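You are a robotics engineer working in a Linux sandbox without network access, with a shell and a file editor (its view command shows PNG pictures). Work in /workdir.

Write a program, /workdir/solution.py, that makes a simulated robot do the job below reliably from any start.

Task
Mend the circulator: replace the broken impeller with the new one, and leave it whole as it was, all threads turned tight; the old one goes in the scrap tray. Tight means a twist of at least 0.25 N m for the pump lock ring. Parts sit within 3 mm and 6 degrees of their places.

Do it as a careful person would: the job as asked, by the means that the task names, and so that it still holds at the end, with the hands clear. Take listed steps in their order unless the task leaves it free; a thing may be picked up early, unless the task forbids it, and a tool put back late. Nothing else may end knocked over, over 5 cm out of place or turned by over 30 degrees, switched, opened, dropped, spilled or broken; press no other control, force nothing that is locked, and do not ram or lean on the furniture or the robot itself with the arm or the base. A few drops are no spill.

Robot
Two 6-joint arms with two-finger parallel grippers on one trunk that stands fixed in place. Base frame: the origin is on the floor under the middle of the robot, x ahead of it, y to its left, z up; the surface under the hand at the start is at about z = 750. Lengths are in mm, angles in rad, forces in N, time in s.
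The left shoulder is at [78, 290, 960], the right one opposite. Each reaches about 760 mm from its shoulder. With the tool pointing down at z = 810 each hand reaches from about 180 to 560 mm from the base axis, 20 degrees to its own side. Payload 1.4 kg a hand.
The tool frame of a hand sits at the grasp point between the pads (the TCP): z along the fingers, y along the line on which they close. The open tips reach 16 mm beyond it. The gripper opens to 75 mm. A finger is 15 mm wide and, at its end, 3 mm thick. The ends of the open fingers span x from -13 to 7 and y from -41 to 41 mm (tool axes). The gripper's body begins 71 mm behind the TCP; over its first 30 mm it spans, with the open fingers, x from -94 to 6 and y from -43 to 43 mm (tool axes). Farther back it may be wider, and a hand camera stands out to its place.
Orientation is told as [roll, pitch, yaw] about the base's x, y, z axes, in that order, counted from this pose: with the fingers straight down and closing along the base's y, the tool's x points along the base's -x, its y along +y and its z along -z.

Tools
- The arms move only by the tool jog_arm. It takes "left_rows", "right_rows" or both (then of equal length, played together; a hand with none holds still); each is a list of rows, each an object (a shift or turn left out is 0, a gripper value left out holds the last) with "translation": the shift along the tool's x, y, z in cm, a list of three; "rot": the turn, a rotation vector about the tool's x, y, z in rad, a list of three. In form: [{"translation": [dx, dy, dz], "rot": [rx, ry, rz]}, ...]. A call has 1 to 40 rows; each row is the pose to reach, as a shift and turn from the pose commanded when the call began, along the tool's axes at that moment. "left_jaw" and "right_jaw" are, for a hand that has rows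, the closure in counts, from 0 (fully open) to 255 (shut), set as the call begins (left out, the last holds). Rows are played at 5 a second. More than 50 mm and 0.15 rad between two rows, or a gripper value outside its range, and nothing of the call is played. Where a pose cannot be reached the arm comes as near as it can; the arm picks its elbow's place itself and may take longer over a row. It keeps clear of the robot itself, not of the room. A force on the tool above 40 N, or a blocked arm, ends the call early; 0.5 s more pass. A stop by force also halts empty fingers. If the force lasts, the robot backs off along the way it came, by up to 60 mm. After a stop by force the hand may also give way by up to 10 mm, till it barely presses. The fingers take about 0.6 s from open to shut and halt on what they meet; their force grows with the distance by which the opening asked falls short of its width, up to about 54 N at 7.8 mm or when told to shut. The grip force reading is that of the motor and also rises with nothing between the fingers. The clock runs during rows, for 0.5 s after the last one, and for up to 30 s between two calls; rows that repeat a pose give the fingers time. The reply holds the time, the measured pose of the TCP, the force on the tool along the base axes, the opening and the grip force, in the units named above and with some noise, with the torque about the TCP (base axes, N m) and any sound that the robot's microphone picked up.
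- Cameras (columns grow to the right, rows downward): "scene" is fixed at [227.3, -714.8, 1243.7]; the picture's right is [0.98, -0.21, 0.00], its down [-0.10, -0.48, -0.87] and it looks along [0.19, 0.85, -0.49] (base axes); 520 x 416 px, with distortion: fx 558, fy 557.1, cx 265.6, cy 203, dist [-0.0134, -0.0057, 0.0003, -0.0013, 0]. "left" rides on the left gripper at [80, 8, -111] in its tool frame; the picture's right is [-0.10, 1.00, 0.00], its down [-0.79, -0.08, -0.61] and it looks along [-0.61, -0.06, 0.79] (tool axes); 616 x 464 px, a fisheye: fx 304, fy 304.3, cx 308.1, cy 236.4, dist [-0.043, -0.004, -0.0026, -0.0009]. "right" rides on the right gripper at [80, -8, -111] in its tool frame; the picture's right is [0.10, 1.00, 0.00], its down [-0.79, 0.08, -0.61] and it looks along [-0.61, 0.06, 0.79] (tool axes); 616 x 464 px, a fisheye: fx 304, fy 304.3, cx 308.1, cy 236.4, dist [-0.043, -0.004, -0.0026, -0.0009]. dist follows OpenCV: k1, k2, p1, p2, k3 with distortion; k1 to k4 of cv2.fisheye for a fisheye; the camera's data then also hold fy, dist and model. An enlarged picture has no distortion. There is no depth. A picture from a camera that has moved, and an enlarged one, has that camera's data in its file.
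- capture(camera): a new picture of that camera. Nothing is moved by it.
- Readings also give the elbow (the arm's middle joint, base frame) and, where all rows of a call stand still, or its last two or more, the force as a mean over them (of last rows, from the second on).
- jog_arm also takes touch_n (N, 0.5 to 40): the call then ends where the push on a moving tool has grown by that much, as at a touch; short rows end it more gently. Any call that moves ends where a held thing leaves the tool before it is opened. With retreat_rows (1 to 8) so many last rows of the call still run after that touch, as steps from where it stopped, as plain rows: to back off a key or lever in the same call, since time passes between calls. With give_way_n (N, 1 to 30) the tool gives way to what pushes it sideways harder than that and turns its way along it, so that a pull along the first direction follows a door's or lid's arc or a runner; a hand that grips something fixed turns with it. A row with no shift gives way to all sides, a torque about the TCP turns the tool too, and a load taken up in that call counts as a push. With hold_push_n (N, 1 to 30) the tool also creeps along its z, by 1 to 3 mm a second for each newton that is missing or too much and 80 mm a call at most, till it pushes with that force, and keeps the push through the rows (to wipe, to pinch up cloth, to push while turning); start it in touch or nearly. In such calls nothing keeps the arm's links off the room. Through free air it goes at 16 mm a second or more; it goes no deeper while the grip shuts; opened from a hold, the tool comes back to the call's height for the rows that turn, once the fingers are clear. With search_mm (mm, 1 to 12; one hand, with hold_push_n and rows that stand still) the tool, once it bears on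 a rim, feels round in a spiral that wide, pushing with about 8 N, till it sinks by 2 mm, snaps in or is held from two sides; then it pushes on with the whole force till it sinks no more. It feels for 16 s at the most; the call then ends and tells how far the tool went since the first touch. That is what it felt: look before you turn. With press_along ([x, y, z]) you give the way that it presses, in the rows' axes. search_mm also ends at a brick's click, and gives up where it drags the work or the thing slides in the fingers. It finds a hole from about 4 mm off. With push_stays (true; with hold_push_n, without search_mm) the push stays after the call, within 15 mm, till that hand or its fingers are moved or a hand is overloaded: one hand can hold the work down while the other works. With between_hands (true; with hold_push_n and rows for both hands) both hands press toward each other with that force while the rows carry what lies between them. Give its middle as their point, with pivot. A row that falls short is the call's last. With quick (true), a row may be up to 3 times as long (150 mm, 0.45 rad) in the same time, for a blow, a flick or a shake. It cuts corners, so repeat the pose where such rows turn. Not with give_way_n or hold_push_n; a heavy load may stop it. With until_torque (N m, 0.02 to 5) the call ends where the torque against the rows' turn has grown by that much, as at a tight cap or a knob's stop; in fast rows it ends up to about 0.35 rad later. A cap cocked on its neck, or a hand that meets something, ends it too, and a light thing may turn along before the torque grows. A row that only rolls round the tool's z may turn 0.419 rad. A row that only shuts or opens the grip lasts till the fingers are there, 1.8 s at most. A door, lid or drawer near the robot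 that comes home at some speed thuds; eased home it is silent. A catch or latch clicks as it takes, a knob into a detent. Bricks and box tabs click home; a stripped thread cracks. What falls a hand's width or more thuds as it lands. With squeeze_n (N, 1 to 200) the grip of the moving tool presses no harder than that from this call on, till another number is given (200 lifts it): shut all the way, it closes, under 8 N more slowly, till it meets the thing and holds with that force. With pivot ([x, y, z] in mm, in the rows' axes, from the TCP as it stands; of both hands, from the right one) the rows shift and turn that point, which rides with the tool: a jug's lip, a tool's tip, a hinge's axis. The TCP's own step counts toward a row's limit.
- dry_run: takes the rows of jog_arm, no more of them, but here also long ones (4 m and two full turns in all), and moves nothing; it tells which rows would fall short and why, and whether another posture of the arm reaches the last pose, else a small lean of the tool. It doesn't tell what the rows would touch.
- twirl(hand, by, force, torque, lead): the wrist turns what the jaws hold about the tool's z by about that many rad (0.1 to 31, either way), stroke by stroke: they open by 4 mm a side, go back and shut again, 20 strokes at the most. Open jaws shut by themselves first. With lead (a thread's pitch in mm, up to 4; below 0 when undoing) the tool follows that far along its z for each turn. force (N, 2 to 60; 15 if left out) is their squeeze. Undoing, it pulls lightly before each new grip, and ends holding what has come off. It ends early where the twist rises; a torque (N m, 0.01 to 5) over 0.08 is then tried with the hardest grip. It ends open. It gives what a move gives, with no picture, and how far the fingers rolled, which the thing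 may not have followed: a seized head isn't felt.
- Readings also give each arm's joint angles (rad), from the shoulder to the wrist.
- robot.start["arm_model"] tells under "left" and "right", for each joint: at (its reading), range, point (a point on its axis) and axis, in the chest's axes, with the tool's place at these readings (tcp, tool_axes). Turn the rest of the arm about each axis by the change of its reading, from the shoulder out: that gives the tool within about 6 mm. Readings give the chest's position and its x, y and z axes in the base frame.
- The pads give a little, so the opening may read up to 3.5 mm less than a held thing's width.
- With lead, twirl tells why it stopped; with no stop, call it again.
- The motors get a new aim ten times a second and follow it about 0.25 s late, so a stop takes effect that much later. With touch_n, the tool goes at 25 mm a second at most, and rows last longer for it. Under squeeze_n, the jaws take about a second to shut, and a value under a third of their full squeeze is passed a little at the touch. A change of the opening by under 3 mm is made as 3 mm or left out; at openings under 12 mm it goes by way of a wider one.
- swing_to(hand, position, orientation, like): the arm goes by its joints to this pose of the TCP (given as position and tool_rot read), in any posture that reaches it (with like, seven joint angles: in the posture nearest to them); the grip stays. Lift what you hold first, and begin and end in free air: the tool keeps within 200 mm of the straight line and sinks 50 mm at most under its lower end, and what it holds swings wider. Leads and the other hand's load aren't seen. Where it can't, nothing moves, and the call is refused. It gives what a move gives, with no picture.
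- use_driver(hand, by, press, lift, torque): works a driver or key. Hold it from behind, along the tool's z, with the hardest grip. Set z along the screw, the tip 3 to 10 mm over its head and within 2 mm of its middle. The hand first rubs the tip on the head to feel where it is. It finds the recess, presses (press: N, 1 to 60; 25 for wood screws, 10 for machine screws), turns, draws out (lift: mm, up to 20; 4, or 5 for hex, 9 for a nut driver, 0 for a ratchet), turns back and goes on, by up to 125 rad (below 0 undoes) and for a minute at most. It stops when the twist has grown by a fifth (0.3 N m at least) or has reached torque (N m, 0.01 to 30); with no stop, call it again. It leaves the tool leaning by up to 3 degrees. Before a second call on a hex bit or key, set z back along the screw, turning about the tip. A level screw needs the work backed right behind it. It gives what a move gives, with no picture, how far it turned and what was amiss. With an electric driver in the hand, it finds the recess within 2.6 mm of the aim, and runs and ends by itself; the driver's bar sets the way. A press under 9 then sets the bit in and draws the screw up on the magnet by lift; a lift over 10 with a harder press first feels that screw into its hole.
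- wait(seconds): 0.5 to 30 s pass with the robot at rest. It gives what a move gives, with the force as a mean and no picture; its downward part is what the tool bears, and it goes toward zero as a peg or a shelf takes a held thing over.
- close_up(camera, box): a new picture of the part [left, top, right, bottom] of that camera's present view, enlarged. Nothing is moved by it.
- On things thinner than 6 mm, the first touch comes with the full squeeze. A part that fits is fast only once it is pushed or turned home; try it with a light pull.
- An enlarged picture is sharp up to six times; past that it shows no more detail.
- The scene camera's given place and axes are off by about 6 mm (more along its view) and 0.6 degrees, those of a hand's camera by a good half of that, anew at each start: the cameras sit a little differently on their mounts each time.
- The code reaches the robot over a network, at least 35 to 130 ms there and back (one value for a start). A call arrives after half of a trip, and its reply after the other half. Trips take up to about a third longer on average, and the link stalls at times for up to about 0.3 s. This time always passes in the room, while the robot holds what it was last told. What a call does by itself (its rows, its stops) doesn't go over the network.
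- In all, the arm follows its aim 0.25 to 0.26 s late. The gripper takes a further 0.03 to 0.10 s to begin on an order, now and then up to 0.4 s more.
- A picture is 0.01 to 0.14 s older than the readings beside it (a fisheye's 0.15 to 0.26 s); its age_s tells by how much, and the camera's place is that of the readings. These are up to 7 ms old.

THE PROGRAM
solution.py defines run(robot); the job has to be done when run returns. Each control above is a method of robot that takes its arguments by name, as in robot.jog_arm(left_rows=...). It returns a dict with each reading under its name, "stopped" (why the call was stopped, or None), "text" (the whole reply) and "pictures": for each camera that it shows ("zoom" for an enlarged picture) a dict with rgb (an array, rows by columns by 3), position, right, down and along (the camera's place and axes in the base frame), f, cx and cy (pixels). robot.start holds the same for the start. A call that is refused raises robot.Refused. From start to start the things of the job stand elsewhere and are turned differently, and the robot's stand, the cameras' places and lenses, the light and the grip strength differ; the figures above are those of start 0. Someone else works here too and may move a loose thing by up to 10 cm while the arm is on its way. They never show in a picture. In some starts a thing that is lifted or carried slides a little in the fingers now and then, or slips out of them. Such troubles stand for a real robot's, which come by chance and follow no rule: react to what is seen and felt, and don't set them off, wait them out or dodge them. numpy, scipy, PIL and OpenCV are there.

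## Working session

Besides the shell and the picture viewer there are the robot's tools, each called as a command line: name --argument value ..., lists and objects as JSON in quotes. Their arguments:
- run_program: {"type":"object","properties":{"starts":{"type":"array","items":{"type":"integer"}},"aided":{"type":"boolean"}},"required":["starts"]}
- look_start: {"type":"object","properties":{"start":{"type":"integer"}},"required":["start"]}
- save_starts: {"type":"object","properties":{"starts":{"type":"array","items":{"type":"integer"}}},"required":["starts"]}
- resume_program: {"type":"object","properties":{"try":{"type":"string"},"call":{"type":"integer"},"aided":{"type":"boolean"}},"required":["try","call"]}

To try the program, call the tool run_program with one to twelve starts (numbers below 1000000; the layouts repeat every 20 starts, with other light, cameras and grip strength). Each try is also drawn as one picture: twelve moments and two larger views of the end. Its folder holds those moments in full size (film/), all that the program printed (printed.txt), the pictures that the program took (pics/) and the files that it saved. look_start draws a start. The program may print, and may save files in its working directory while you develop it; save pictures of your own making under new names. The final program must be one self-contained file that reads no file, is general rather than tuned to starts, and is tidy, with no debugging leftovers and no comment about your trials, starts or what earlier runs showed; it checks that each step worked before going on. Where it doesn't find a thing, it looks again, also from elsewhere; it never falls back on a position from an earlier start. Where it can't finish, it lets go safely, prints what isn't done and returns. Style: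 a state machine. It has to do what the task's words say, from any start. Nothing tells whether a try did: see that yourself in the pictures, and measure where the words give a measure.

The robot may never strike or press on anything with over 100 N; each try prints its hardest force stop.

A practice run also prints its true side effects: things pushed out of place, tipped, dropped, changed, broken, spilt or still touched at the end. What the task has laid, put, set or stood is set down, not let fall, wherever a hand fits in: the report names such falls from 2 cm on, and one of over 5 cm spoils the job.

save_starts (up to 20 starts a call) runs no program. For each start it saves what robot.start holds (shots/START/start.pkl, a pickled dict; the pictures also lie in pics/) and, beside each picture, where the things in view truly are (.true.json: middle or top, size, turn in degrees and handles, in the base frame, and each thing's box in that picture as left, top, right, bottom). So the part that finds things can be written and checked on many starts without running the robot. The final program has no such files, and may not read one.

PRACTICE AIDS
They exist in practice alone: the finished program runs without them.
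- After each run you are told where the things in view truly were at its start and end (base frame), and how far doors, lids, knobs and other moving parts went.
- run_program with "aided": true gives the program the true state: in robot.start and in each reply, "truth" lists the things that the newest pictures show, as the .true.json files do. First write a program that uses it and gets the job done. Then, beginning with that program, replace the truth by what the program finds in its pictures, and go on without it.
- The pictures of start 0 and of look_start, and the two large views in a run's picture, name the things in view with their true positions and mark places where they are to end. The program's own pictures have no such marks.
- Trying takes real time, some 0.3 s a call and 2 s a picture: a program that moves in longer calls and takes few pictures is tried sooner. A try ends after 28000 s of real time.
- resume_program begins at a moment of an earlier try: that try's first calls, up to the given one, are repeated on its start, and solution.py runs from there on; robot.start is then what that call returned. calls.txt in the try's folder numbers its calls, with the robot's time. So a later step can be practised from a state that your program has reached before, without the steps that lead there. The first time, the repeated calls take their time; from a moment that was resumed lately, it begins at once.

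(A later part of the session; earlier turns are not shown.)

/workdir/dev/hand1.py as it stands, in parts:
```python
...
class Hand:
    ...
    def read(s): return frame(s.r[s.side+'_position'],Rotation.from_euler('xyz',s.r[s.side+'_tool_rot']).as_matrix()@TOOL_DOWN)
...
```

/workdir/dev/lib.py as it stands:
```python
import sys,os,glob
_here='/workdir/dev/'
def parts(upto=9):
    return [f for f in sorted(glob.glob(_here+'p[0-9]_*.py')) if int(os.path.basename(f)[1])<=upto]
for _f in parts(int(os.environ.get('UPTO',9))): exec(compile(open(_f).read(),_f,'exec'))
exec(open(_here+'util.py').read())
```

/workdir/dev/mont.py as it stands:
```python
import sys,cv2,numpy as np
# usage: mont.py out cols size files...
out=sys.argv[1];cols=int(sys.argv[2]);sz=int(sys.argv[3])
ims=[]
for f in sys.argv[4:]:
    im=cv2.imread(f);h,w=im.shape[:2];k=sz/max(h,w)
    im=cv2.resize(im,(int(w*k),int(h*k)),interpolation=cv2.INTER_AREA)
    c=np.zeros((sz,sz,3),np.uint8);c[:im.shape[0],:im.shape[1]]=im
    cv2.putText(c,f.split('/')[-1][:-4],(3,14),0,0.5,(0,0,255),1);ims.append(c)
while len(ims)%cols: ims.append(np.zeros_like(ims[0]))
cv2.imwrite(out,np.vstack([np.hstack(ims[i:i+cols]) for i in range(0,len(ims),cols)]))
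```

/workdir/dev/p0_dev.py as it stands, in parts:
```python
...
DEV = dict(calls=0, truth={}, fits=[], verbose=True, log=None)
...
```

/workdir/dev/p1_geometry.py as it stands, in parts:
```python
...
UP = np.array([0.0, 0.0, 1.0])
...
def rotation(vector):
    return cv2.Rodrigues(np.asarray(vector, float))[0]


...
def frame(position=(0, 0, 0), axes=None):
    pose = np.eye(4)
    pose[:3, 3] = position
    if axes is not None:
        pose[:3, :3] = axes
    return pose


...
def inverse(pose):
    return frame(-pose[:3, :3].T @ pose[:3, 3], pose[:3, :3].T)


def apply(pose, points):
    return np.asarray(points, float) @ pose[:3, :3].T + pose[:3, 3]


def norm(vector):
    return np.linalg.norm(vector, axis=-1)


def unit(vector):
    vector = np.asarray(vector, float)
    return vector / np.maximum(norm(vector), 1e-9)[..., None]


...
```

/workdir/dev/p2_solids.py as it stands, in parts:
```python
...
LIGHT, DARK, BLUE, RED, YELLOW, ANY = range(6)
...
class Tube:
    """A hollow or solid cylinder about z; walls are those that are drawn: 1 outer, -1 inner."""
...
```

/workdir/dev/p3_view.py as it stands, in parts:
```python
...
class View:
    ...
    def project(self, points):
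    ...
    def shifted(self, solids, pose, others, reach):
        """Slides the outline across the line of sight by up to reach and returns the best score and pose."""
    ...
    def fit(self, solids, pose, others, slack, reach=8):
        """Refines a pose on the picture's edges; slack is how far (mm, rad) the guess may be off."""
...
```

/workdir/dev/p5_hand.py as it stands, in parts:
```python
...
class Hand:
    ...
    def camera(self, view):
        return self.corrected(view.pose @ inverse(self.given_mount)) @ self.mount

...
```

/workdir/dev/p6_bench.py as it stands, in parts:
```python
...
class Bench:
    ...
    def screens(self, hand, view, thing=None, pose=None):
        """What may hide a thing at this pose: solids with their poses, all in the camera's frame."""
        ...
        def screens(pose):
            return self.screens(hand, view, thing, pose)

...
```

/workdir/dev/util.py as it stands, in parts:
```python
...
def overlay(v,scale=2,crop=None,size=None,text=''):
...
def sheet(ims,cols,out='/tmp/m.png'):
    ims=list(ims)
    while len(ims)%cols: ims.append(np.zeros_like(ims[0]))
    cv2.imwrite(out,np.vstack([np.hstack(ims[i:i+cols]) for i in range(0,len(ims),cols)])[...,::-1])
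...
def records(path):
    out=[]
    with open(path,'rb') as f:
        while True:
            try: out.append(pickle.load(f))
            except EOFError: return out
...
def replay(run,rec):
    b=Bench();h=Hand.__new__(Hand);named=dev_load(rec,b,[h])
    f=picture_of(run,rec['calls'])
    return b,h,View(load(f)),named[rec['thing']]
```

```bash
cd /workdir; for s in 0 4 5 15; do grep -B1 "look cover" runs/018_start$s/log.txt | grep -v "^--" | paste - - | cut -c1-150 | sed "s/^/$s /"; done | awk '{ $1=$1 };1' | grep -v " \[ *-\?[0-2]\.[0-9]* *-\?[0-2]\.[0-9]* *[0-9.]*\] tilt"; f=$(grep -B1 "look cover" runs/018_start15/log.txt | grep -o "([0-9]*)" | tr -d '()' | sed -n '4,9p' | sed 's/.*/runs\/018_start15\/fit_&.jpg/'); g=$(grep -B1 "look cover" runs/018_start4/log.txt | grep -o "([0-9]*)" | tr -d '()' | sed -n '4,9p' | sed 's/.*/runs\/018_start4\/fit_&.jpg/'); python3 dev/mont.py /tmp/m.png 4 480 $f $g
```

```text
0 fit 36 (036) cover 0.91 124 look cover from pump [-123.53 -77.26 -1.03] tilt [-0.48 0.22] in tool [ 35.16 2.31 135.46] error [ 5.23 -6.73
0 fit 125 (125) cover 0.64 83 look cover from pump [-126.03 -79.55 -0.73] tilt [-2.15 0.6 ] in tool [ 53.85 -5.32 126.55] error [ 5.46 -10.9
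0 fit 127 (126) cover 0.95 120 look cover from pump [-130.13 -79.85 1.99] tilt [0.08 0.27] in tool [24.41 -0.38 56.12] error [ 5.46 -10.95 -
0 fit 128 (128) cover 0.92 116 look cover from pump [-128.94 -79.22 1.71] tilt [0.13 0.28] in tool [12.43 1.12 46.25] error [ 5.46 -10.95 -
4 fit 31 (030) cover 0.99 124 look cover from pump [ 0.11 0.06 74. ] tilt [-0.42 0.16] in tool [ 9.62 1.58 64.61] error [ 6.28 -17.28 -0.48]
4 fit 34 (034) cover 0.86 124 look cover from pump [-106.44 -122.9 3.68] tilt [ 0.08 -0.1 ] in tool [ 24.71 -0.82 131.71] error [ 7.55 -16.7
4 fit 63 (063) cover 0.89 132 look cover from pump [-106.48 -122.61 3. ] tilt [ 0.1 -0.23] in tool [ 29.02 0.63 138.67] error [ 6.79 -17.4
4 fit 64 (064) cover 0.97 121 look cover from pump [-106.59 -124.36 3.24] tilt [ 0.12 -0.16] in tool [10. -0.49 64.17] error [ 6.79 -17.41
4 fit 65 (065) cover 0.94 117 look cover from pump [-106.71 -124.53 3.11] tilt [ 0.1 -0.18] in tool [ 6.08 -1.89 47.56] error [ 6.79 -17.41
4 fit 67 (067) cover 0.94 97 look cover from pump [ 0.53 0.7 112.4 ] tilt [-1.01 0.13] in tool [ 1.26 0.1 29.51] error [ 6.51 -17.44 -0.6
5 fit 41 (041) cover 0.97 123 look cover from pump [-149.08 51.58 0.96] tilt [-0.2 -0.41] in tool [ 47. -0.48 130.91] error [-34.59 11.6
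15 fit 34 (034) cover 0.89 131 look cover from pump [ 17.94 287.59 -2.46] tilt [-3.11 -2.31] in tool [ 17.67 4.43 141.44] error [15.36 1.67 -4.
15 fit 65 (065) cover 0.88 128 look cover from pump [ 17.4 286.34 -2.16] tilt [-3.11 -2.26] in tool [ 32.02 -6.39 141.95] error [14.46 1.32 -4.
15 fit 66 (066) cover 0.65 82 look cover from pump [ 15.3 283.33 -3.76] tilt [-5.6 -2.19] in tool [14.39 -4.74 65.57] error [14.46 1.32 -4.64]
15 fit 69 (069) cover 0.74 93 look cover from pump [ 14.53 280.68 -3.91] tilt [-4.4 -2.51] in tool [ 9.11 -2.41 46.92] error [14.46 1.32 -4.64]
15 fit 71 (071) cover 0.62 65 look cover from pump [ 5.57 0.78 113.48] tilt [-2.15 0.35] in tool [ 0.9 -0.24 29.87] error [15.01 2.18 -4.71]
15 fit 76 (075) cover 0.57 60 look cover from pump [-0.49 -0.53 89.7 ] tilt [-0.19 0.12] in tool [ 0.94 0.08 30.55] error [15.08 1.76 -4.25] [ 4
15 fit 79 (078) cover 0.58 61 look cover from pump [-0.49 -1.05 90. ] tilt [0.11 0.13] in tool [ 0.94 0.08 30.55] error [14.53 0.99 -3.13] [ 4.8
```

View /tmp/m.png

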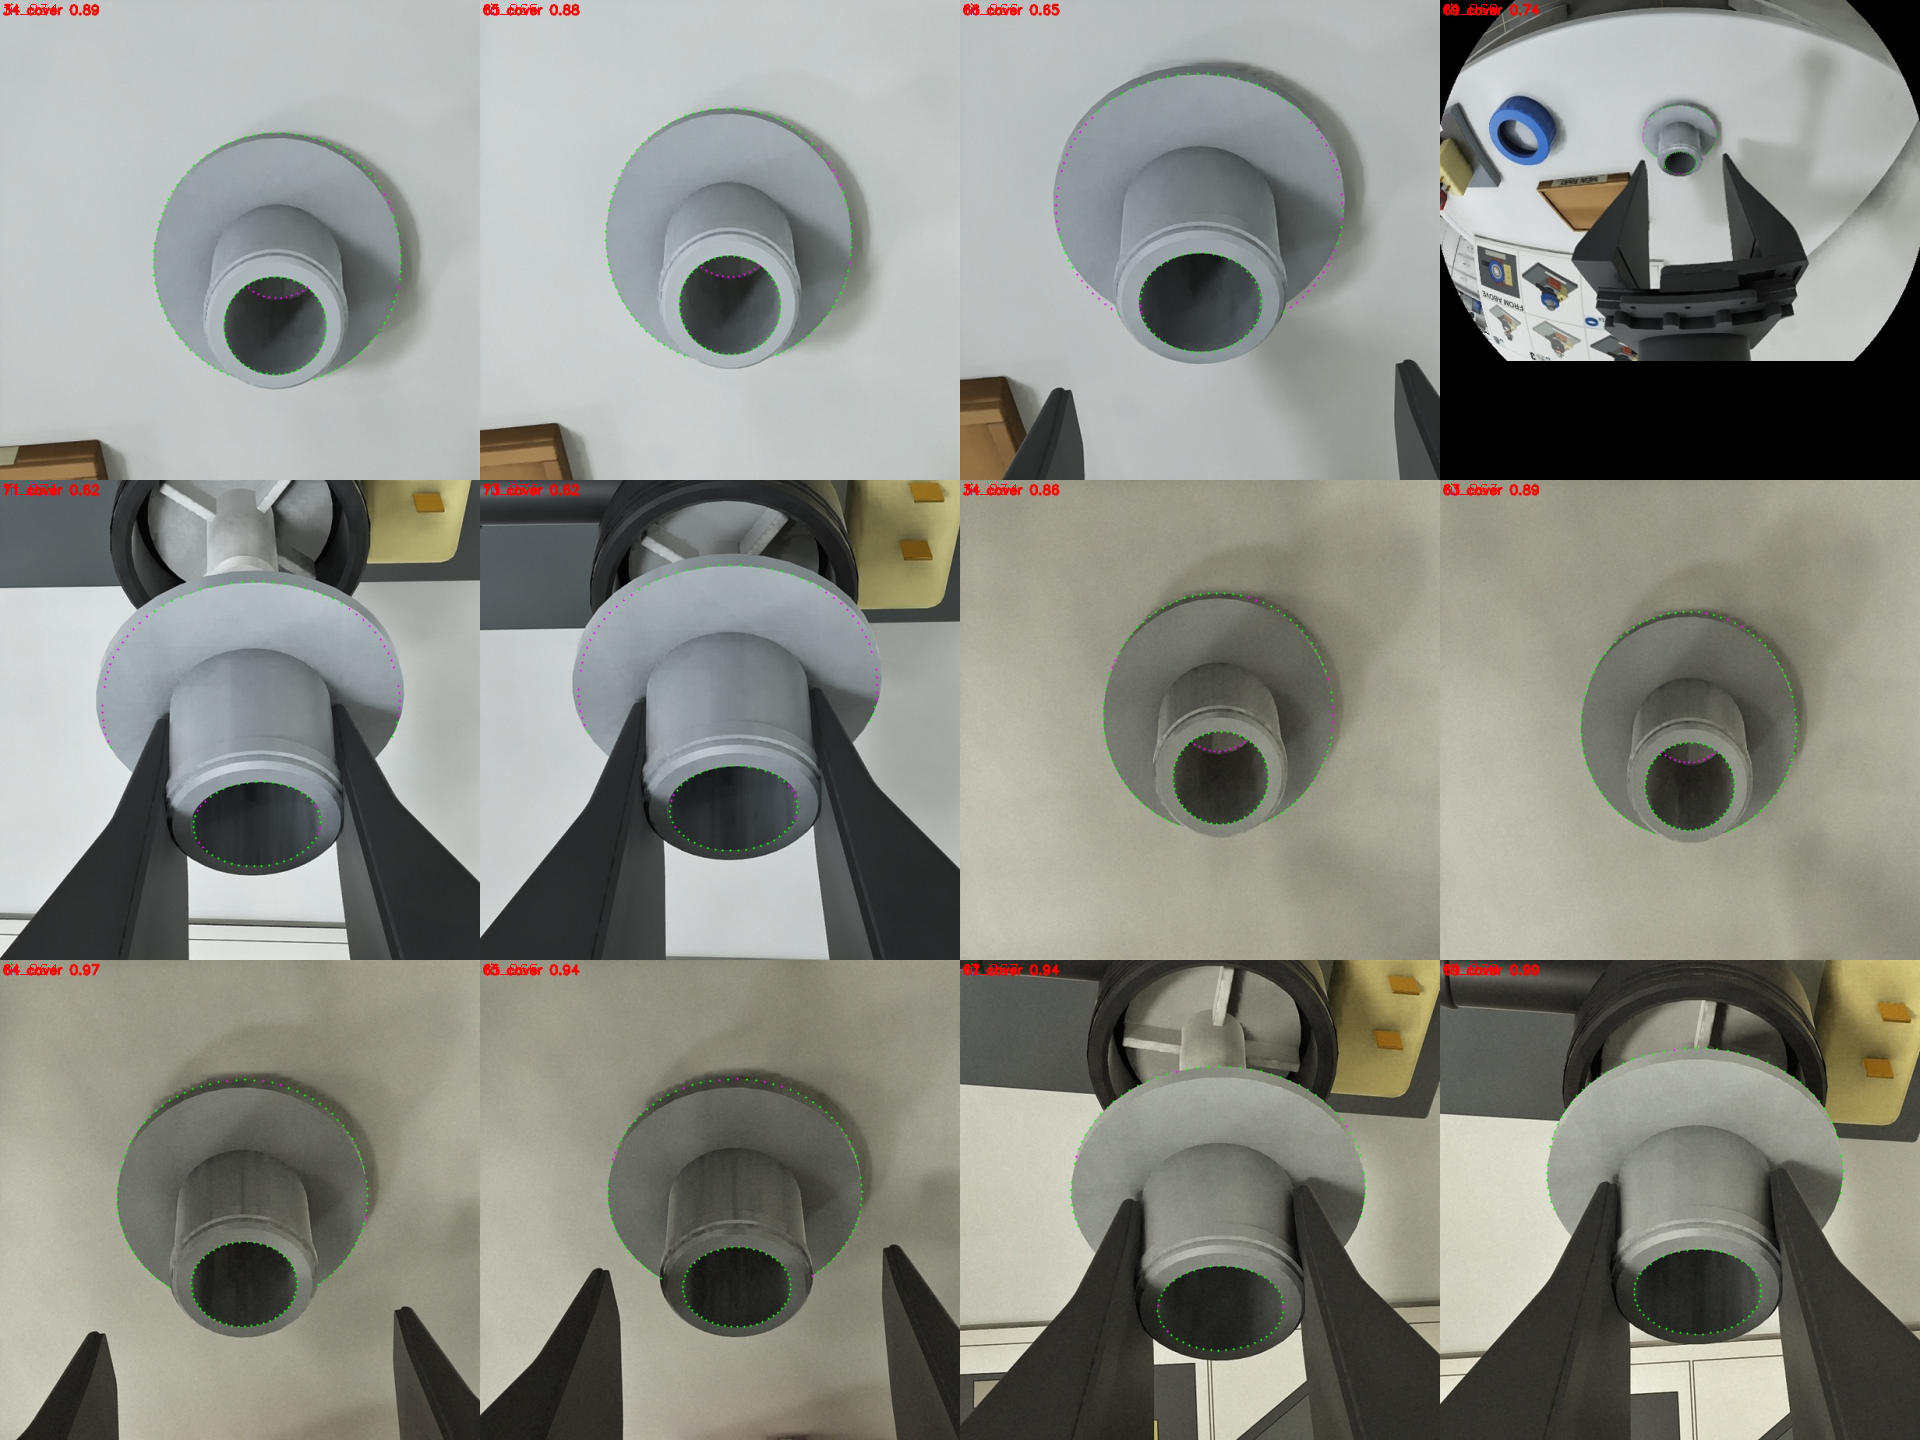

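```bash
cd /workdir; cat > /tmp/t14.py <<'EOF'
exec(open('/workdir/dev/lib.py').read())
DEV['save']=False; DEV['log']=open('/dev/null','w')
from scipy.optimize import least_squares
def model(z0=5.9,z1=8.9,ri=9.9,ro=12.4,zt=34,R=25.9):
    return [Tube(10,21,0,6),Tube(10,R,z0,z1,ANY,creases=True),Tube(10,13.6,8,32),Tube(ri,ro,32,zt),Tube(ri,ro,zt-.05,zt,ANY,(1,-1))]
views=[]
for run in sorted(glob.glob('/workdir/runs/018_*')):
    seen=set()
    for rec in records(run+'/looks.pkl'):
        if rec['thing']=='cover' and not rec['spot'] and rec['calls'] not in seen:
            seen.add(rec['calls']);b,h,v,th=replay(run,rec)
            if v.focal[0]<900: continue
            g=inverse(h.mount)@h.grasp if h.held else inverse(h.camera(v))@th.pose
            scr=b.screens(h,v,th,g);s=model()
            f=max((v.fit(s,v.shifted(s,frame(unit(g[:3,3])*d)@g,scr,8)[1],scr,(5,.06)) for d in (-5,0,5)),key=lambda f:f.share)
            views.append((run[-7:]+' %d'%rec['calls'],v,f,h.camera(v)));v.debug=f.debug
print([round(float(f.share),2) for _,_,f,_ in views])
data=[]
for name,v,f,cam in views:
    rows,now,normals,miss,matched,weight=f.debug
    if f.share<.7: continue
    k=matched&(weight>0);rows=rows[k]
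    lab=np.where(rows[:,2]<7,0,np.where(rows[:,2]<12,1,np.where(norm(rows[:,:2])<11,2,3)))
    data.append((v,f.pose,cam,unit(rows[:,:3]*[1,1,0]),lab,(now+miss[:,None]*normals)[k],normals[k]))
def res(x):
    z0,z1,ri,ro=x[:4];out=[]
    R=np.array([25.9,25.9,ri,ro]);Z=np.array([z0,z1,34,34])
    for i,(v,p,cam,rad,lab,tg,n) in enumerate(data):
        d=x[4+5*i:9+5*i];q=p@frame(d[:3],rotation([d[3],d[4],0]))
        out.append(((v.project(apply(q,rad*R[lab,None]+Z[lab,None]*UP))-tg)*n).sum(1))
    return np.concatenate(out)
sol=least_squares(res,np.r_[5.9,8.9,9.9,12.4,np.zeros(5*len(data))],loss='soft_l1',f_scale=.4,x_scale=np.r_[np.ones(4),np.tile([1,1,1,.02,.02],len(data))],max_nfev=15)
print(sol.x[:4],np.abs(sol.fun).mean())
sheet([overlay(v,2,20,470,n) for n,v,_,_ in views[::max(1,len(views)//12)][:12]],4)
EOF
python3 /tmp/t14.py
```

```text
[0.76, 0.74, 0.86, 0.84, 0.91, 0.9, 0.9, 0.89, 0.89, 0.77, 0.75, 0.8, 0.86, 0.9, 0.9, 0.89, 0.89, 0.92, 0.89, 0.72, 0.77, 0.84, 0.86, 0.91, 0.93, 0.91, 0.9, 0.75]
[ 5.84  8.89  9.97 12.7 ] 0.24882215943070154
```

View /tmp/m.png

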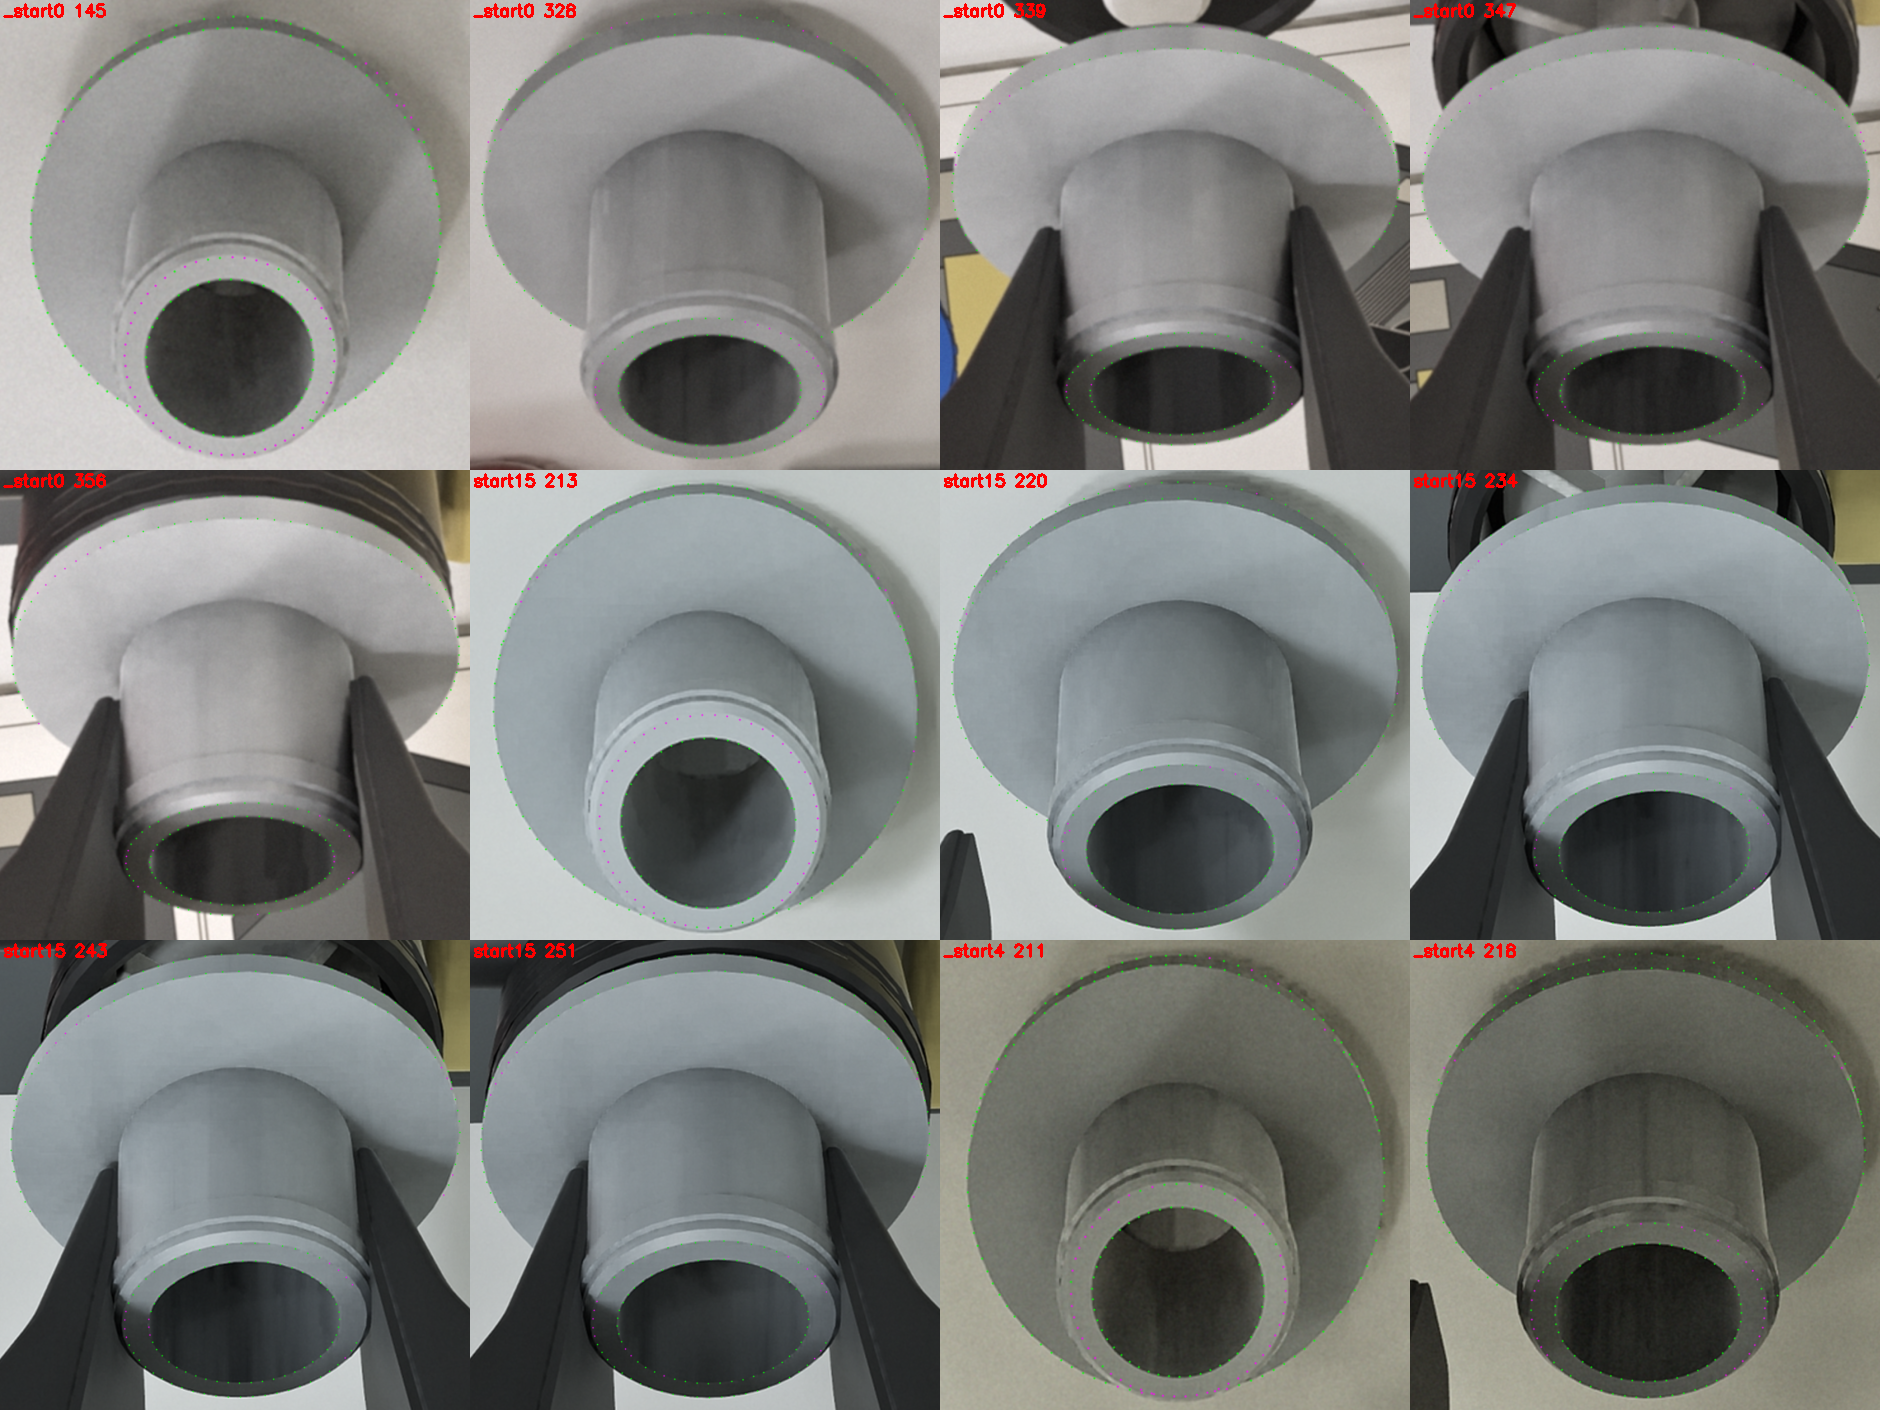

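```bash
cd /workdir; ls dev runs | head -100; wc -l dev/p*.py; cat /tmp/edit.py
```

```text
dev:
base.py
build.py
bundle.py
e1.py
e2.py
e3.py
e4.py
fit0.py
geo.py
hand0.py
hand1.py
lib.py
mont.py
p0_dev.py
p1_geometry.py
p2_solids.py
p3_view.py
p4_models.py
p5_hand.py
p6_bench.py
p7_planner.py
p8_job.py
resume.py
util.py
x0.py
x1.py
x2.py
x3.py
x4.py
x5.py
x6.py

runs:
002_start0
003_start0
004_start4
005_start4
006_start4
007_start4
008_start4
009_start0
010_start15
010_start6
011_start4
012_start4
013_start4
014_start15
014_start26
014_start4
015_start0
015_start1
015_start11
015_start14
015_start16
015_start18
015_start19
015_start2
015_start3
015_start5
015_start7
015_start9
016_start0
016_start15
016_start4
016_start5
017_start0
017_start1
017_start13
017_start15
017_start2
017_start5
017_start7
017_start9
018_start0
018_start15
018_start4
018_start5
   49 dev/p0_dev.py
   87 dev/p1_geometry.py
  139 dev/p2_solids.py
  147 dev/p3_view.py
  101 dev/p4_models.py
  139 dev/p5_hand.py
  192 dev/p6_bench.py
   72 dev/p7_planner.py
  385 dev/p8_job.py
 1311 total
def edit(f,*pairs):
    f='/workdir/dev/'+f;s=open(f).read()
    for a,b in pairs:
        assert s.count(a)==1,(s.count(a),a)
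        s=s.replace(a,b)
    open(f,'w').write(s)
```

```bash
cd /workdir; cat dev/p0*.py dev/p1*.py dev/p2*.py dev/p3*.py
```

```text
import numpy as np, pickle
np.set_printoptions(precision=2, suppress=True, linewidth=200)
DEV = dict(calls=0, truth={}, fits=[], verbose=True, log=None)
def dev_print(*a):
    if DEV['log'] is None: DEV['log'] = open('log.txt', 'w')
    print(*a, file=DEV['log'], flush=True)
def dev(*a):
    dev_print('  ', *[round(float(x), 2) if isinstance(x, (float, np.floating)) else x for x in a])
def dev_call(hand, target, options):
    DEV['calls'] += 1
    r = hand.reply
    extra = [l[:200] for l in r['text'].split('\n') if not l.startswith(('left_', 'right_', 'chest', 't:')) and 'joints allow' not in l and l.strip()]
    opts = {k: v for k, v in options.items() if not k.endswith('rows')}
    if DEV['verbose'] or extra:
        dev_print('      #%d t%.0f' % (DEV['calls'], r['t']), hand.side[0], len(options[hand.side + '_rows']), opts or '', 'at', hand.pose[:3, 3].round(1), 'miss', (hand.pose[:3, 3] - target[:3, 3]).round(1),
          np.degrees(rotvec(hand.pose[:3, :3] @ target[:3, :3].T)).round(1), 'F', hand.sense('wrist_force'), 'T', hand.sense('torque'), 'gap', hand.gap, 'lee %.2f' % hand.leeway(hand.pose), *extra)
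def dev_truth(r):
    DEV['calls'] += 1
    for t in r.get('truth', []): DEV['truth'][t['name']] = t
def dev_show():
    if DEV['truth']: dev_print('      truth', [(n.split()[-2 if 'impeller' in n else -1], t['centre'], t['yaw'], t['tilt']) for n, t in DEV['truth'].items() if n.startswith(('pump', 'new', 'broken', 'circulator m', 'scrap t'))])
def dev_fit(view, thing, fit):
    DEV['n'] = DEV.get('n', 0) + 1
    if not hasattr(view, 'over'): view.over = view.rgb.astype(np.uint8).copy(); view.no = DEV['n']; view.k = 0
    view.k += 1
    if fit is None or not hasattr(fit, 'debug'):
        dev('fit', DEV['n'], thing.name, 'none'); share = 0
    else:
        rows, now, normals, miss, matched, weight = fit.debug; share = fit.share
        for p, k in zip(now, matched): cv2.circle(view.over, tuple(int(round(x)) for x in p), 0 if view.fisheye else 1, (0, 255, 0) if k else (255, 0, 255), -1)
        dev('fit', DEV['n'], '(%03d)' % view.no, thing.name, fit.share, fit.count)
    cv2.putText(view.over, '%d %s %.2f' % (DEV['n'], thing.name, share), (3, 18 * view.k), 0, .55, (255, 0, 0), 2)
    if DEV.get('save', True): cv2.imwrite('fit_%03d.jpg' % view.no, view.over[..., ::-1])
def dev_snap(b, hands):
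    return dict(tight=b.tight, calls=DEV['calls'], poses=[t.pose for t in b.things], fitted=[p.name for p in b.fitted],
        hands=[dict({k: v for k, v in vars(h).items() if k not in ('robot', 'lens', 'reply', 'held')}, held=h.held and h.held.name,
                    reply={k: v for k, v in h.reply.items() if k.startswith(h.side) or k == 't'}) for h in hands])
def dev_load(d, b, hands):
    named = {t.name: t for t in b.things}; b.tight = d['tight']; b.fitted = [named[n] for n in d['fitted']]
    for t, p in zip(b.things, d['poses']): t.pose = p
    for h, e in zip(hands, d['hands']): vars(h).update(e); h.held = named.get(e['held'])
    return named
def dev_view(b, hand, view, thing, guesses):
    if DEV.get('save', True):
        with open('looks.pkl', 'ab') as f: pickle.dump(dict(dev_snap(b, [hand]), thing=thing.name, spot=len(guesses) > 3, truth=dict(DEV['truth'])), f)
def dev_state(job, state):
    dev_print('==', state.name, job.part and job.part.name, 'call', DEV['calls'], 't%.0f' % max(h.reply['t'] for h in job.hands))
    d = dict(dev_snap(job.bench, job.hands), state=state.name, part=job.part and job.part.name, hand=job.hand.side, lean=job.lean, bare=np.packbits(job.bench.bare))
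    with open('states.pkl', 'ab') as f: pickle.dump(d, f)
"""Replaces the circulator's impeller.

The arms' readings are only good to some millimetres and degrees, so every grasp and every
insertion is aimed by fitting outlines of the known parts to pictures from the hand's camera.
Lengths are in mm and angles in rad; a pose is a 4 x 4 matrix.
"""
from collections import Counter
from dataclasses import dataclass
from enum import Enum
from operator import itemgetter

import cv2
import numpy as np
from scipy.spatial.transform import Rotation

UP = np.array([0.0, 0.0, 1.0])
TOOL_DOWN = np.diag([-1.0, 1.0, -1.0])
first = itemgetter(0)


# ---------------------------------------------------------------- geometry

def rotation(vector):
    return cv2.Rodrigues(np.asarray(vector, float))[0]


def rotvec(matrix):
    return Rotation.from_matrix(matrix).as_rotvec()


def frame(position=(0, 0, 0), axes=None):
    pose = np.eye(4)
    pose[:3, 3] = position
    if axes is not None:
        pose[:3, :3] = axes
    return pose


def rigid(pose):
    """The pose without the rounding errors that its axes have gathered."""
    return frame(pose[:3, 3], rotation(rotvec(pose[:3, :3])))


def inverse(pose):
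    return frame(-pose[:3, :3].T @ pose[:3, 3], pose[:3, :3].T)


def apply(pose, points):
    return np.asarray(points, float) @ pose[:3, :3].T + pose[:3, 3]


def norm(vector):
    return np.linalg.norm(vector, axis=-1)


def unit(vector):
    vector = np.asarray(vector, float)
    return vector / np.maximum(norm(vector), 1e-9)[..., None]


def wrap(angle):
    return (angle + np.pi) % (2 * np.pi) - np.pi


def angle_between(a, b):
    return np.arctan2(norm(np.cross(a, b)), np.dot(a, b))


def aligning(a, b):
    """The smallest rotation that takes direction a to direction b."""
    return rotation(unit(np.cross(a, b)) * angle_between(a, b))


def turned(pose, turn, point):
    """The pose after a rotation about a point."""
    return frame(point - turn @ point, turn) @ pose


def raised(pose, height):
    return frame(height * UP) @ pose


def tool_axes(yaw, lean=0.0):
    """Fingers down, leaning away from the camera's side about the line on which they close."""
    return rotation([0, 0, yaw]) @ rotation([0, -lean, 0]) @ TOOL_DOWN


# ---------------------------------------------------------------- solids and their outlines

LIGHT, DARK, BLUE, RED, YELLOW, ANY = range(6)


def marks(points, tangents, outwards, colour, play=0.2):
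    """Outline points as rows: place, tangent, the side on which the colour ends, colour, how far off it may be."""
    columns = [np.broadcast_to(part, points.shape) for part in (points, tangents, outwards)]
    return np.column_stack(columns + [np.full((len(points), 2), (colour, play))])


def segment(start, end, outward, colour, spacing=2.0, play=0.2):
    start, end = np.asarray(start, float), np.asarray(end, float)
    count = max(1, int(norm(end - start) / spacing))
    share = (np.arange(count)[:, None] + 0.5) / count
    return marks(start + share * (end - start), unit(end - start), outward, colour, play)


def span_within(start, way, low, high):
    """The part of the rays start + t * way that lies between two bounds."""
    way = np.where(np.abs(way) < 1e-9, 1e-9, way)
    first, second = (low - start) / way, (high - start) / way
    return np.minimum(first, second), np.maximum(first, second)


@dataclass
class Box:
    """play is how far off its lower and its upper edges may be."""
    low: tuple
    high: tuple
    colour: int = None
    bevel: float = 0.0
    play: tuple = (0.3, 0.3)

    def outline(self, eye):
        bounds = np.array([np.add(self.low, self.bevel), np.subtract(self.high, self.bevel)])
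        axes, rows = np.eye(3), []
        for along in range(3):
            u, v = (along + 1) % 3, (along + 2) % 3
            for i, j in ((0, 0), (0, 1), (1, 0), (1, 1)):
                start, end = bounds.copy()
                start[u] = end[u] = bounds[i, u]
                start[v] = end[v] = bounds[j, v]
                faces = np.array([(2 * i - 1) * axes[u], (2 * j - 1) * axes[v]])
                if np.prod(faces @ (eye - start)) < 0 and end[along] - start[along] > 2:
                    outward = unit(np.cross(axes[along], eye - start))
                    outward *= np.sign(outward @ faces.sum(0))
                    rows.append(segment(start + self.bevel * outward, end + self.bevel * outward,
                                        outward, self.colour, play=self.play[int(start[2] > bounds[0, 2])]))
        return np.vstack(rows)

    def hides(self, points, eye):
        inset = 0.2 + 0.4 * self.bevel
        enter, leave = span_within(points, eye - points, np.add(self.low, inset), np.subtract(self.high, inset))
        return np.maximum(enter.max(1), 0) < np.minimum(leave.min(1), 1)


@dataclass
class Tube:
    """A hollow or solid cylinder about z; walls are those that are drawn: 1 outer, -1 inner."""
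    inner: float
    outer: float
    bottom: float
    top: float
    colour: int = None
    walls: tuple = (1,)
    creases: bool = False

    def outline(self, eye):
        rows = []
        for side in self.walls:
            radius = self.outer if side > 0 else self.inner
            angles = np.linspace(0, 2 * np.pi, int(3 * radius) + 20, endpoint=False)
            radial = np.column_stack([np.cos(angles), np.sin(angles), 0 * angles])
            for height, end in ((self.top, 1), (self.bottom, -1)):
                points = radius * radial + height * UP
                wall_seen = side * ((eye - points) * radial).sum(1) > 0
                end_seen = end * (eye[2] - height) > 0
                rim = marks(points, np.cross(UP, radial), side * radial + end * UP, self.colour)
                rows.append(rim[wall_seen != end_seen])
                if self.creases and end_seen:
                    rim[:, 9] = ANY
                    rows.append(rim[wall_seen])
        if 1 in self.walls and norm(eye[:2]) > self.outer and self.top - self.bottom > 4:
            for side in (1, -1):
                angle = np.arctan2(eye[1], eye[0]) + side * np.arccos(self.outer / norm(eye[:2]))
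                foot = self.outer * np.array([np.cos(angle), np.sin(angle), 0])
                rows.append(segment(foot + self.bottom * UP, foot + self.top * UP, foot, self.colour))
        return np.vstack(rows)

    def hides(self, points, eye):
        way = eye - points
        enter, leave = span_within(points[:, 2], way[:, 2], self.bottom + 0.1, self.top - 0.1)
        enter, leave = np.maximum(enter, 0), np.minimum(leave, 1)
        closest = -(points[:, :2] * way[:, :2]).sum(1) / np.maximum((way[:, :2] ** 2).sum(1), 1e-9)
        shares = np.stack([enter, leave, np.clip(closest, enter, leave)])
        radii = norm(points[:, :2] + shares[..., None] * way[:, :2])
        return (enter < leave) & (radii[2] < self.outer - 0.1) & (radii[:2].max(0) > self.inner + 0.1)


@dataclass
class Wedge:
    """A convex solid: the points p with normals @ p <= offsets."""
    normals: np.ndarray
    offsets: np.ndarray
    colour: int = None

    def hides(self, points, eye):
        enter, leave = span_within(points @ self.normals.T, (eye - points) @ self.normals.T, -1e6, self.offsets)
        return np.maximum(enter.max(1), 0) < np.minimum(leave.min(1), 1)


@dataclass
class Lines:
    """Marks that lie on a surface and hide nothing."""
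    rows: np.ndarray
    colour: int = ANY

    def outline(self, eye):
        return self.rows

    def hides(self, points, eye):
        return np.zeros(len(points), bool)


def hidden(points, groups):
    """Which points, in the camera's frame, lie behind the groups, each a list of solids with its pose."""
    behind = np.zeros(len(points), bool)
    for solids, pose in groups:
        local, eye = apply(inverse(pose), points), inverse(pose)[:3, 3]
        behind |= np.any([solid.hides(local, eye) for solid in solids], axis=0)
    return behind


def visible_outline(solids, pose, others):
    """The outline of solids at a pose in the camera's frame, less what they or the others hide."""
    eye = inverse(pose)[:3, 3]
    rows = np.vstack([solid.outline(eye) for solid in solids if solid.colour is not None])
    return rows[~hidden(apply(pose, rows[:, :3]), [(solids, pose), *others])]
# ---------------------------------------------------------------- pictures

TABLE = 750.0
CELL = 4.0
SHADOW_DOUBT = 0.07
GRID = np.moveaxis(np.mgrid[140:680:CELL, -420:460:CELL, 0:1], 0, -1)[:, :, 0]


@dataclass
class Fit:
    """A pose with the share and the number of outline points that the picture bears out."""
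    pose: np.ndarray
    share: float
    count: int


class View:
    """One picture with its camera model. Poses given to its methods are in the camera's frame."""

    def __init__(self, picture):
        self.rgb = picture['rgb'].astype(np.float32)
        axes = np.stack([picture['right'], picture['down'], picture['along']], 1)
        self.pose = frame(picture['position'], Rotation.from_matrix(axes).as_matrix())
        self.focal = np.array([picture['f'], picture.get('fy', picture['f'])])
        self.centre = np.array([picture['cx'], picture['cy']])
        self.size = np.array(self.rgb.shape[1::-1])
        self.fisheye = picture.get('model') == 'fisheye'
        self.dist = np.array(picture.get('dist', [0]), float)
        self.slopes = {}

    def project(self, points):
        points = np.asarray(points, float)
        if self.fisheye:
            radius = np.maximum(norm(points[..., :2]), 1e-9)
            angle = np.minimum(np.arctan2(radius, points[..., 2]), 1.5)
            bent = angle * np.polyval(np.r_[self.dist[::-1], 1], angle ** 2)
            plane = points[..., :2] * (bent / radius)[..., None]
        else:
            plane = points[..., :2] / np.maximum(points[..., 2:], 1e-3)
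        return plane * self.focal + self.centre

    def shows(self, pixels, margin=3):
        inside = ((pixels > margin) & (pixels < self.size - 1 - margin)).all(-1)
        return inside & (norm((pixels - self.centre) / self.focal) < 0.97) if self.fisheye else inside

    @staticmethod
    def sample(image, pixels):
        pixels = pixels.astype(np.float32)
        return cv2.remap(image, pixels[..., 0], pixels[..., 1], cv2.INTER_LINEAR, borderMode=cv2.BORDER_REPLICATE)

    @staticmethod
    def channels(rgb):
        """How much of each outline colour there is, scaled so that 1 is a clear difference."""
        red, green, blue = np.moveaxis(rgb, -1, 0)
        level = (red + green + blue) / 3 + 15
        light = 5 * np.log(level)
        return np.stack([light, -light, 5 * (blue - red) / level, 5 * (red - green) / level,
                         12 * (green - blue) / level, 3 * light], -1)

    def trace(self, rows, pose):
        """Pixels of the outline points that lie in the picture, with their outward normals."""
        rows = rows[self.shows(self.project(apply(pose, rows[:, :3])))]
        pixels = self.project(apply(pose, rows[:, :3]))
        along, outward = (self.project(apply(pose, rows[:, :3] + 0.05 * rows[:, k:k + 3])) - pixels for k in (3, 6))
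        normals = unit(along[:, ::-1] * [1, -1])
        return rows, pixels, normals * np.sign((normals * outward).sum(1))[:, None]

    def from_above(self, camera, height):
        """The colours on the grid at this height, and which of its cells are in the picture."""
        pixels = self.project(apply(inverse(camera), GRID + height * UP))
        return self.channels(self.sample(cv2.GaussianBlur(self.rgb, (0, 0), 1.2), pixels)), self.shows(pixels)

    def agreement(self, rows, pixels, normals, blur):
        """Mean support, from 0 to 1, of the picture for outline points at these pixels."""
        if blur not in self.slopes:
            smooth = self.channels(cv2.GaussianBlur(self.rgb, (0, 0), blur))
            self.slopes[blur] = np.stack(np.gradient(smooth, axis=(1, 0)), -1) * 2.5 * blur
        column, row = np.moveaxis(np.clip(np.round(pixels), 0, self.size - 1).astype(int), -1, 0)
        colours = rows[:, 9].astype(int)
        slope = self.slopes[blur][row, column, colours]
        drop = -(slope * normals).sum(-1)
        drop = np.where(colours == ANY, np.abs(drop), np.maximum(drop, 0))
        return ((drop / np.hypot(norm(slope), 0.6)) ** 3).mean(-1)

    def shifted(self, solids, pose, others, reach):
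        """Slides the outline across the line of sight by up to reach and returns the best score and pose."""
        rows, pixels, normals = self.trace(visible_outline(solids, pose, others), pose)
        if len(rows) < 20:
            return 0.0, pose
        middle = apply(pose, rows[:, :3].mean(0))
        across = unit(np.cross(np.eye(3)[:2], middle))
        gain = (self.project(middle + 0.1 * across) - self.project(middle)).T / 0.1
        span = reach * norm(gain).max()
        step = max(1.5, np.round(span / 16))
        steps = np.arange(-(span // step) - 1, span // step + 2) * step
        shifts = np.stack(np.meshgrid(steps, steps), -1).reshape(-1, 1, 2)
        pick = slice(None, None, max(1, len(rows) // 120))
        scores = self.agreement(rows[pick], pixels[pick] + shifts, normals[pick], step)
        moved = middle + np.linalg.solve(gain, shifts[scores.argmax(), 0]) @ across
        return scores.max(), frame(unit(moved) * norm(middle) - middle) @ pose

    def edges(self, rows, pixels, normals, reach):
        """Offsets along the normals at which edges of the right colour lie, and their strengths."""
        offsets = np.arange(-reach - 2, reach + 2.1, 0.5)
        strips = self.sample(cv2.GaussianBlur(self.rgb, (0, 0), 0.8), pixels[:, None] + offsets[:, None] * normals[:, None])
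        colours = rows[:, 9].astype(int)
        values = self.channels(strips)[np.arange(len(rows)), :, colours]
        drop = values[:, :-8] - values[:, 8:]
        drop = np.where(colours[:, None] == ANY, np.abs(drop), drop)
        steep = norm(strips[:, 5:-1] - strips[:, 1:-5])
        before, here, after = steep[:, :-2], steep[:, 1:-1], steep[:, 2:]
        peak = (here >= before) & (here > after) & (drop > 0.5)
        fine = 0.25 * (before - after) / np.minimum(before - 2 * here + after, -1e-6)
        return offsets[4:-4] + np.where(peak, fine, 0), peak * np.tanh(drop / 2)

    def fit(self, solids, pose, others, slack, reach=8):
        """Refines a pose on the picture's edges; slack is how far (mm, rad) the guess may be off."""
        guess, scale = pose, np.repeat(slack, 6 // len(slack))
        sharpness = 0.7 if self.fisheye else 1.0
        for width in np.geomspace(reach, 2 * sharpness, 5):
            rows, pixels, normals = self.trace(visible_outline(solids, pose, others), pose)
            if len(rows) < 20:
                return Fit(guess, 0.0, 0)
            tolerance = np.hypot(sharpness, rows[:, 10] * self.focal[0] / norm(apply(pose, rows[:, :3])))
            offsets, strength = self.edges(rows, pixels, normals, np.ceil(1.5 * max(width, tolerance.max())))
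            if width > 2.5 * sharpness:
                strength[rows[:, 9] == DARK] *= SHADOW_DOUBT
            for sigma in np.geomspace(width, width / 3, 4):
                sigma = np.maximum(sigma, 0.7 * tolerance)
                now = self.project(apply(pose, rows[:, :3]))
                misses = offsets - ((now - pixels) * normals).sum(1)[:, None]
                support = strength * np.exp(-0.5 * (misses / sigma[:, None]) ** 2)
                best = np.arange(len(rows)), support.argmax(1)
                miss, weight = misses[best], 0.3 * support[best] / np.maximum(sigma / 2, tolerance / 2) ** 2
                probes = [pose @ frame(step[:3], rotation(step[3:])) for step in np.diag(scale) * 1e-4]
                jacobian = np.stack([((self.project(apply(probe, rows[:, :3])) - now) * normals).sum(1) / 1e-4
                                     for probe in probes], 1)
                back = inverse(pose) @ guess
                information = jacobian.T @ (weight[:, None] * jacobian) + np.eye(6)
                pull = np.r_[back[:3, 3], cv2.Rodrigues(back[:3, :3])[0][:, 0]] / scale
                step = scale * np.linalg.solve(information, jacobian.T @ (weight * miss) + pull)
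                pose = pose @ frame(step[:3], rotation(step[3:]))
        matched = (np.abs(miss) < tolerance) & (weight > 0)
        fit = Fit(rigid(pose), matched.mean(), matched.sum()); fit.debug = (rows, now, normals, miss, matched, weight); return fit  # dev
        return Fit(rigid(pose), matched.mean(), matched.sum())
```

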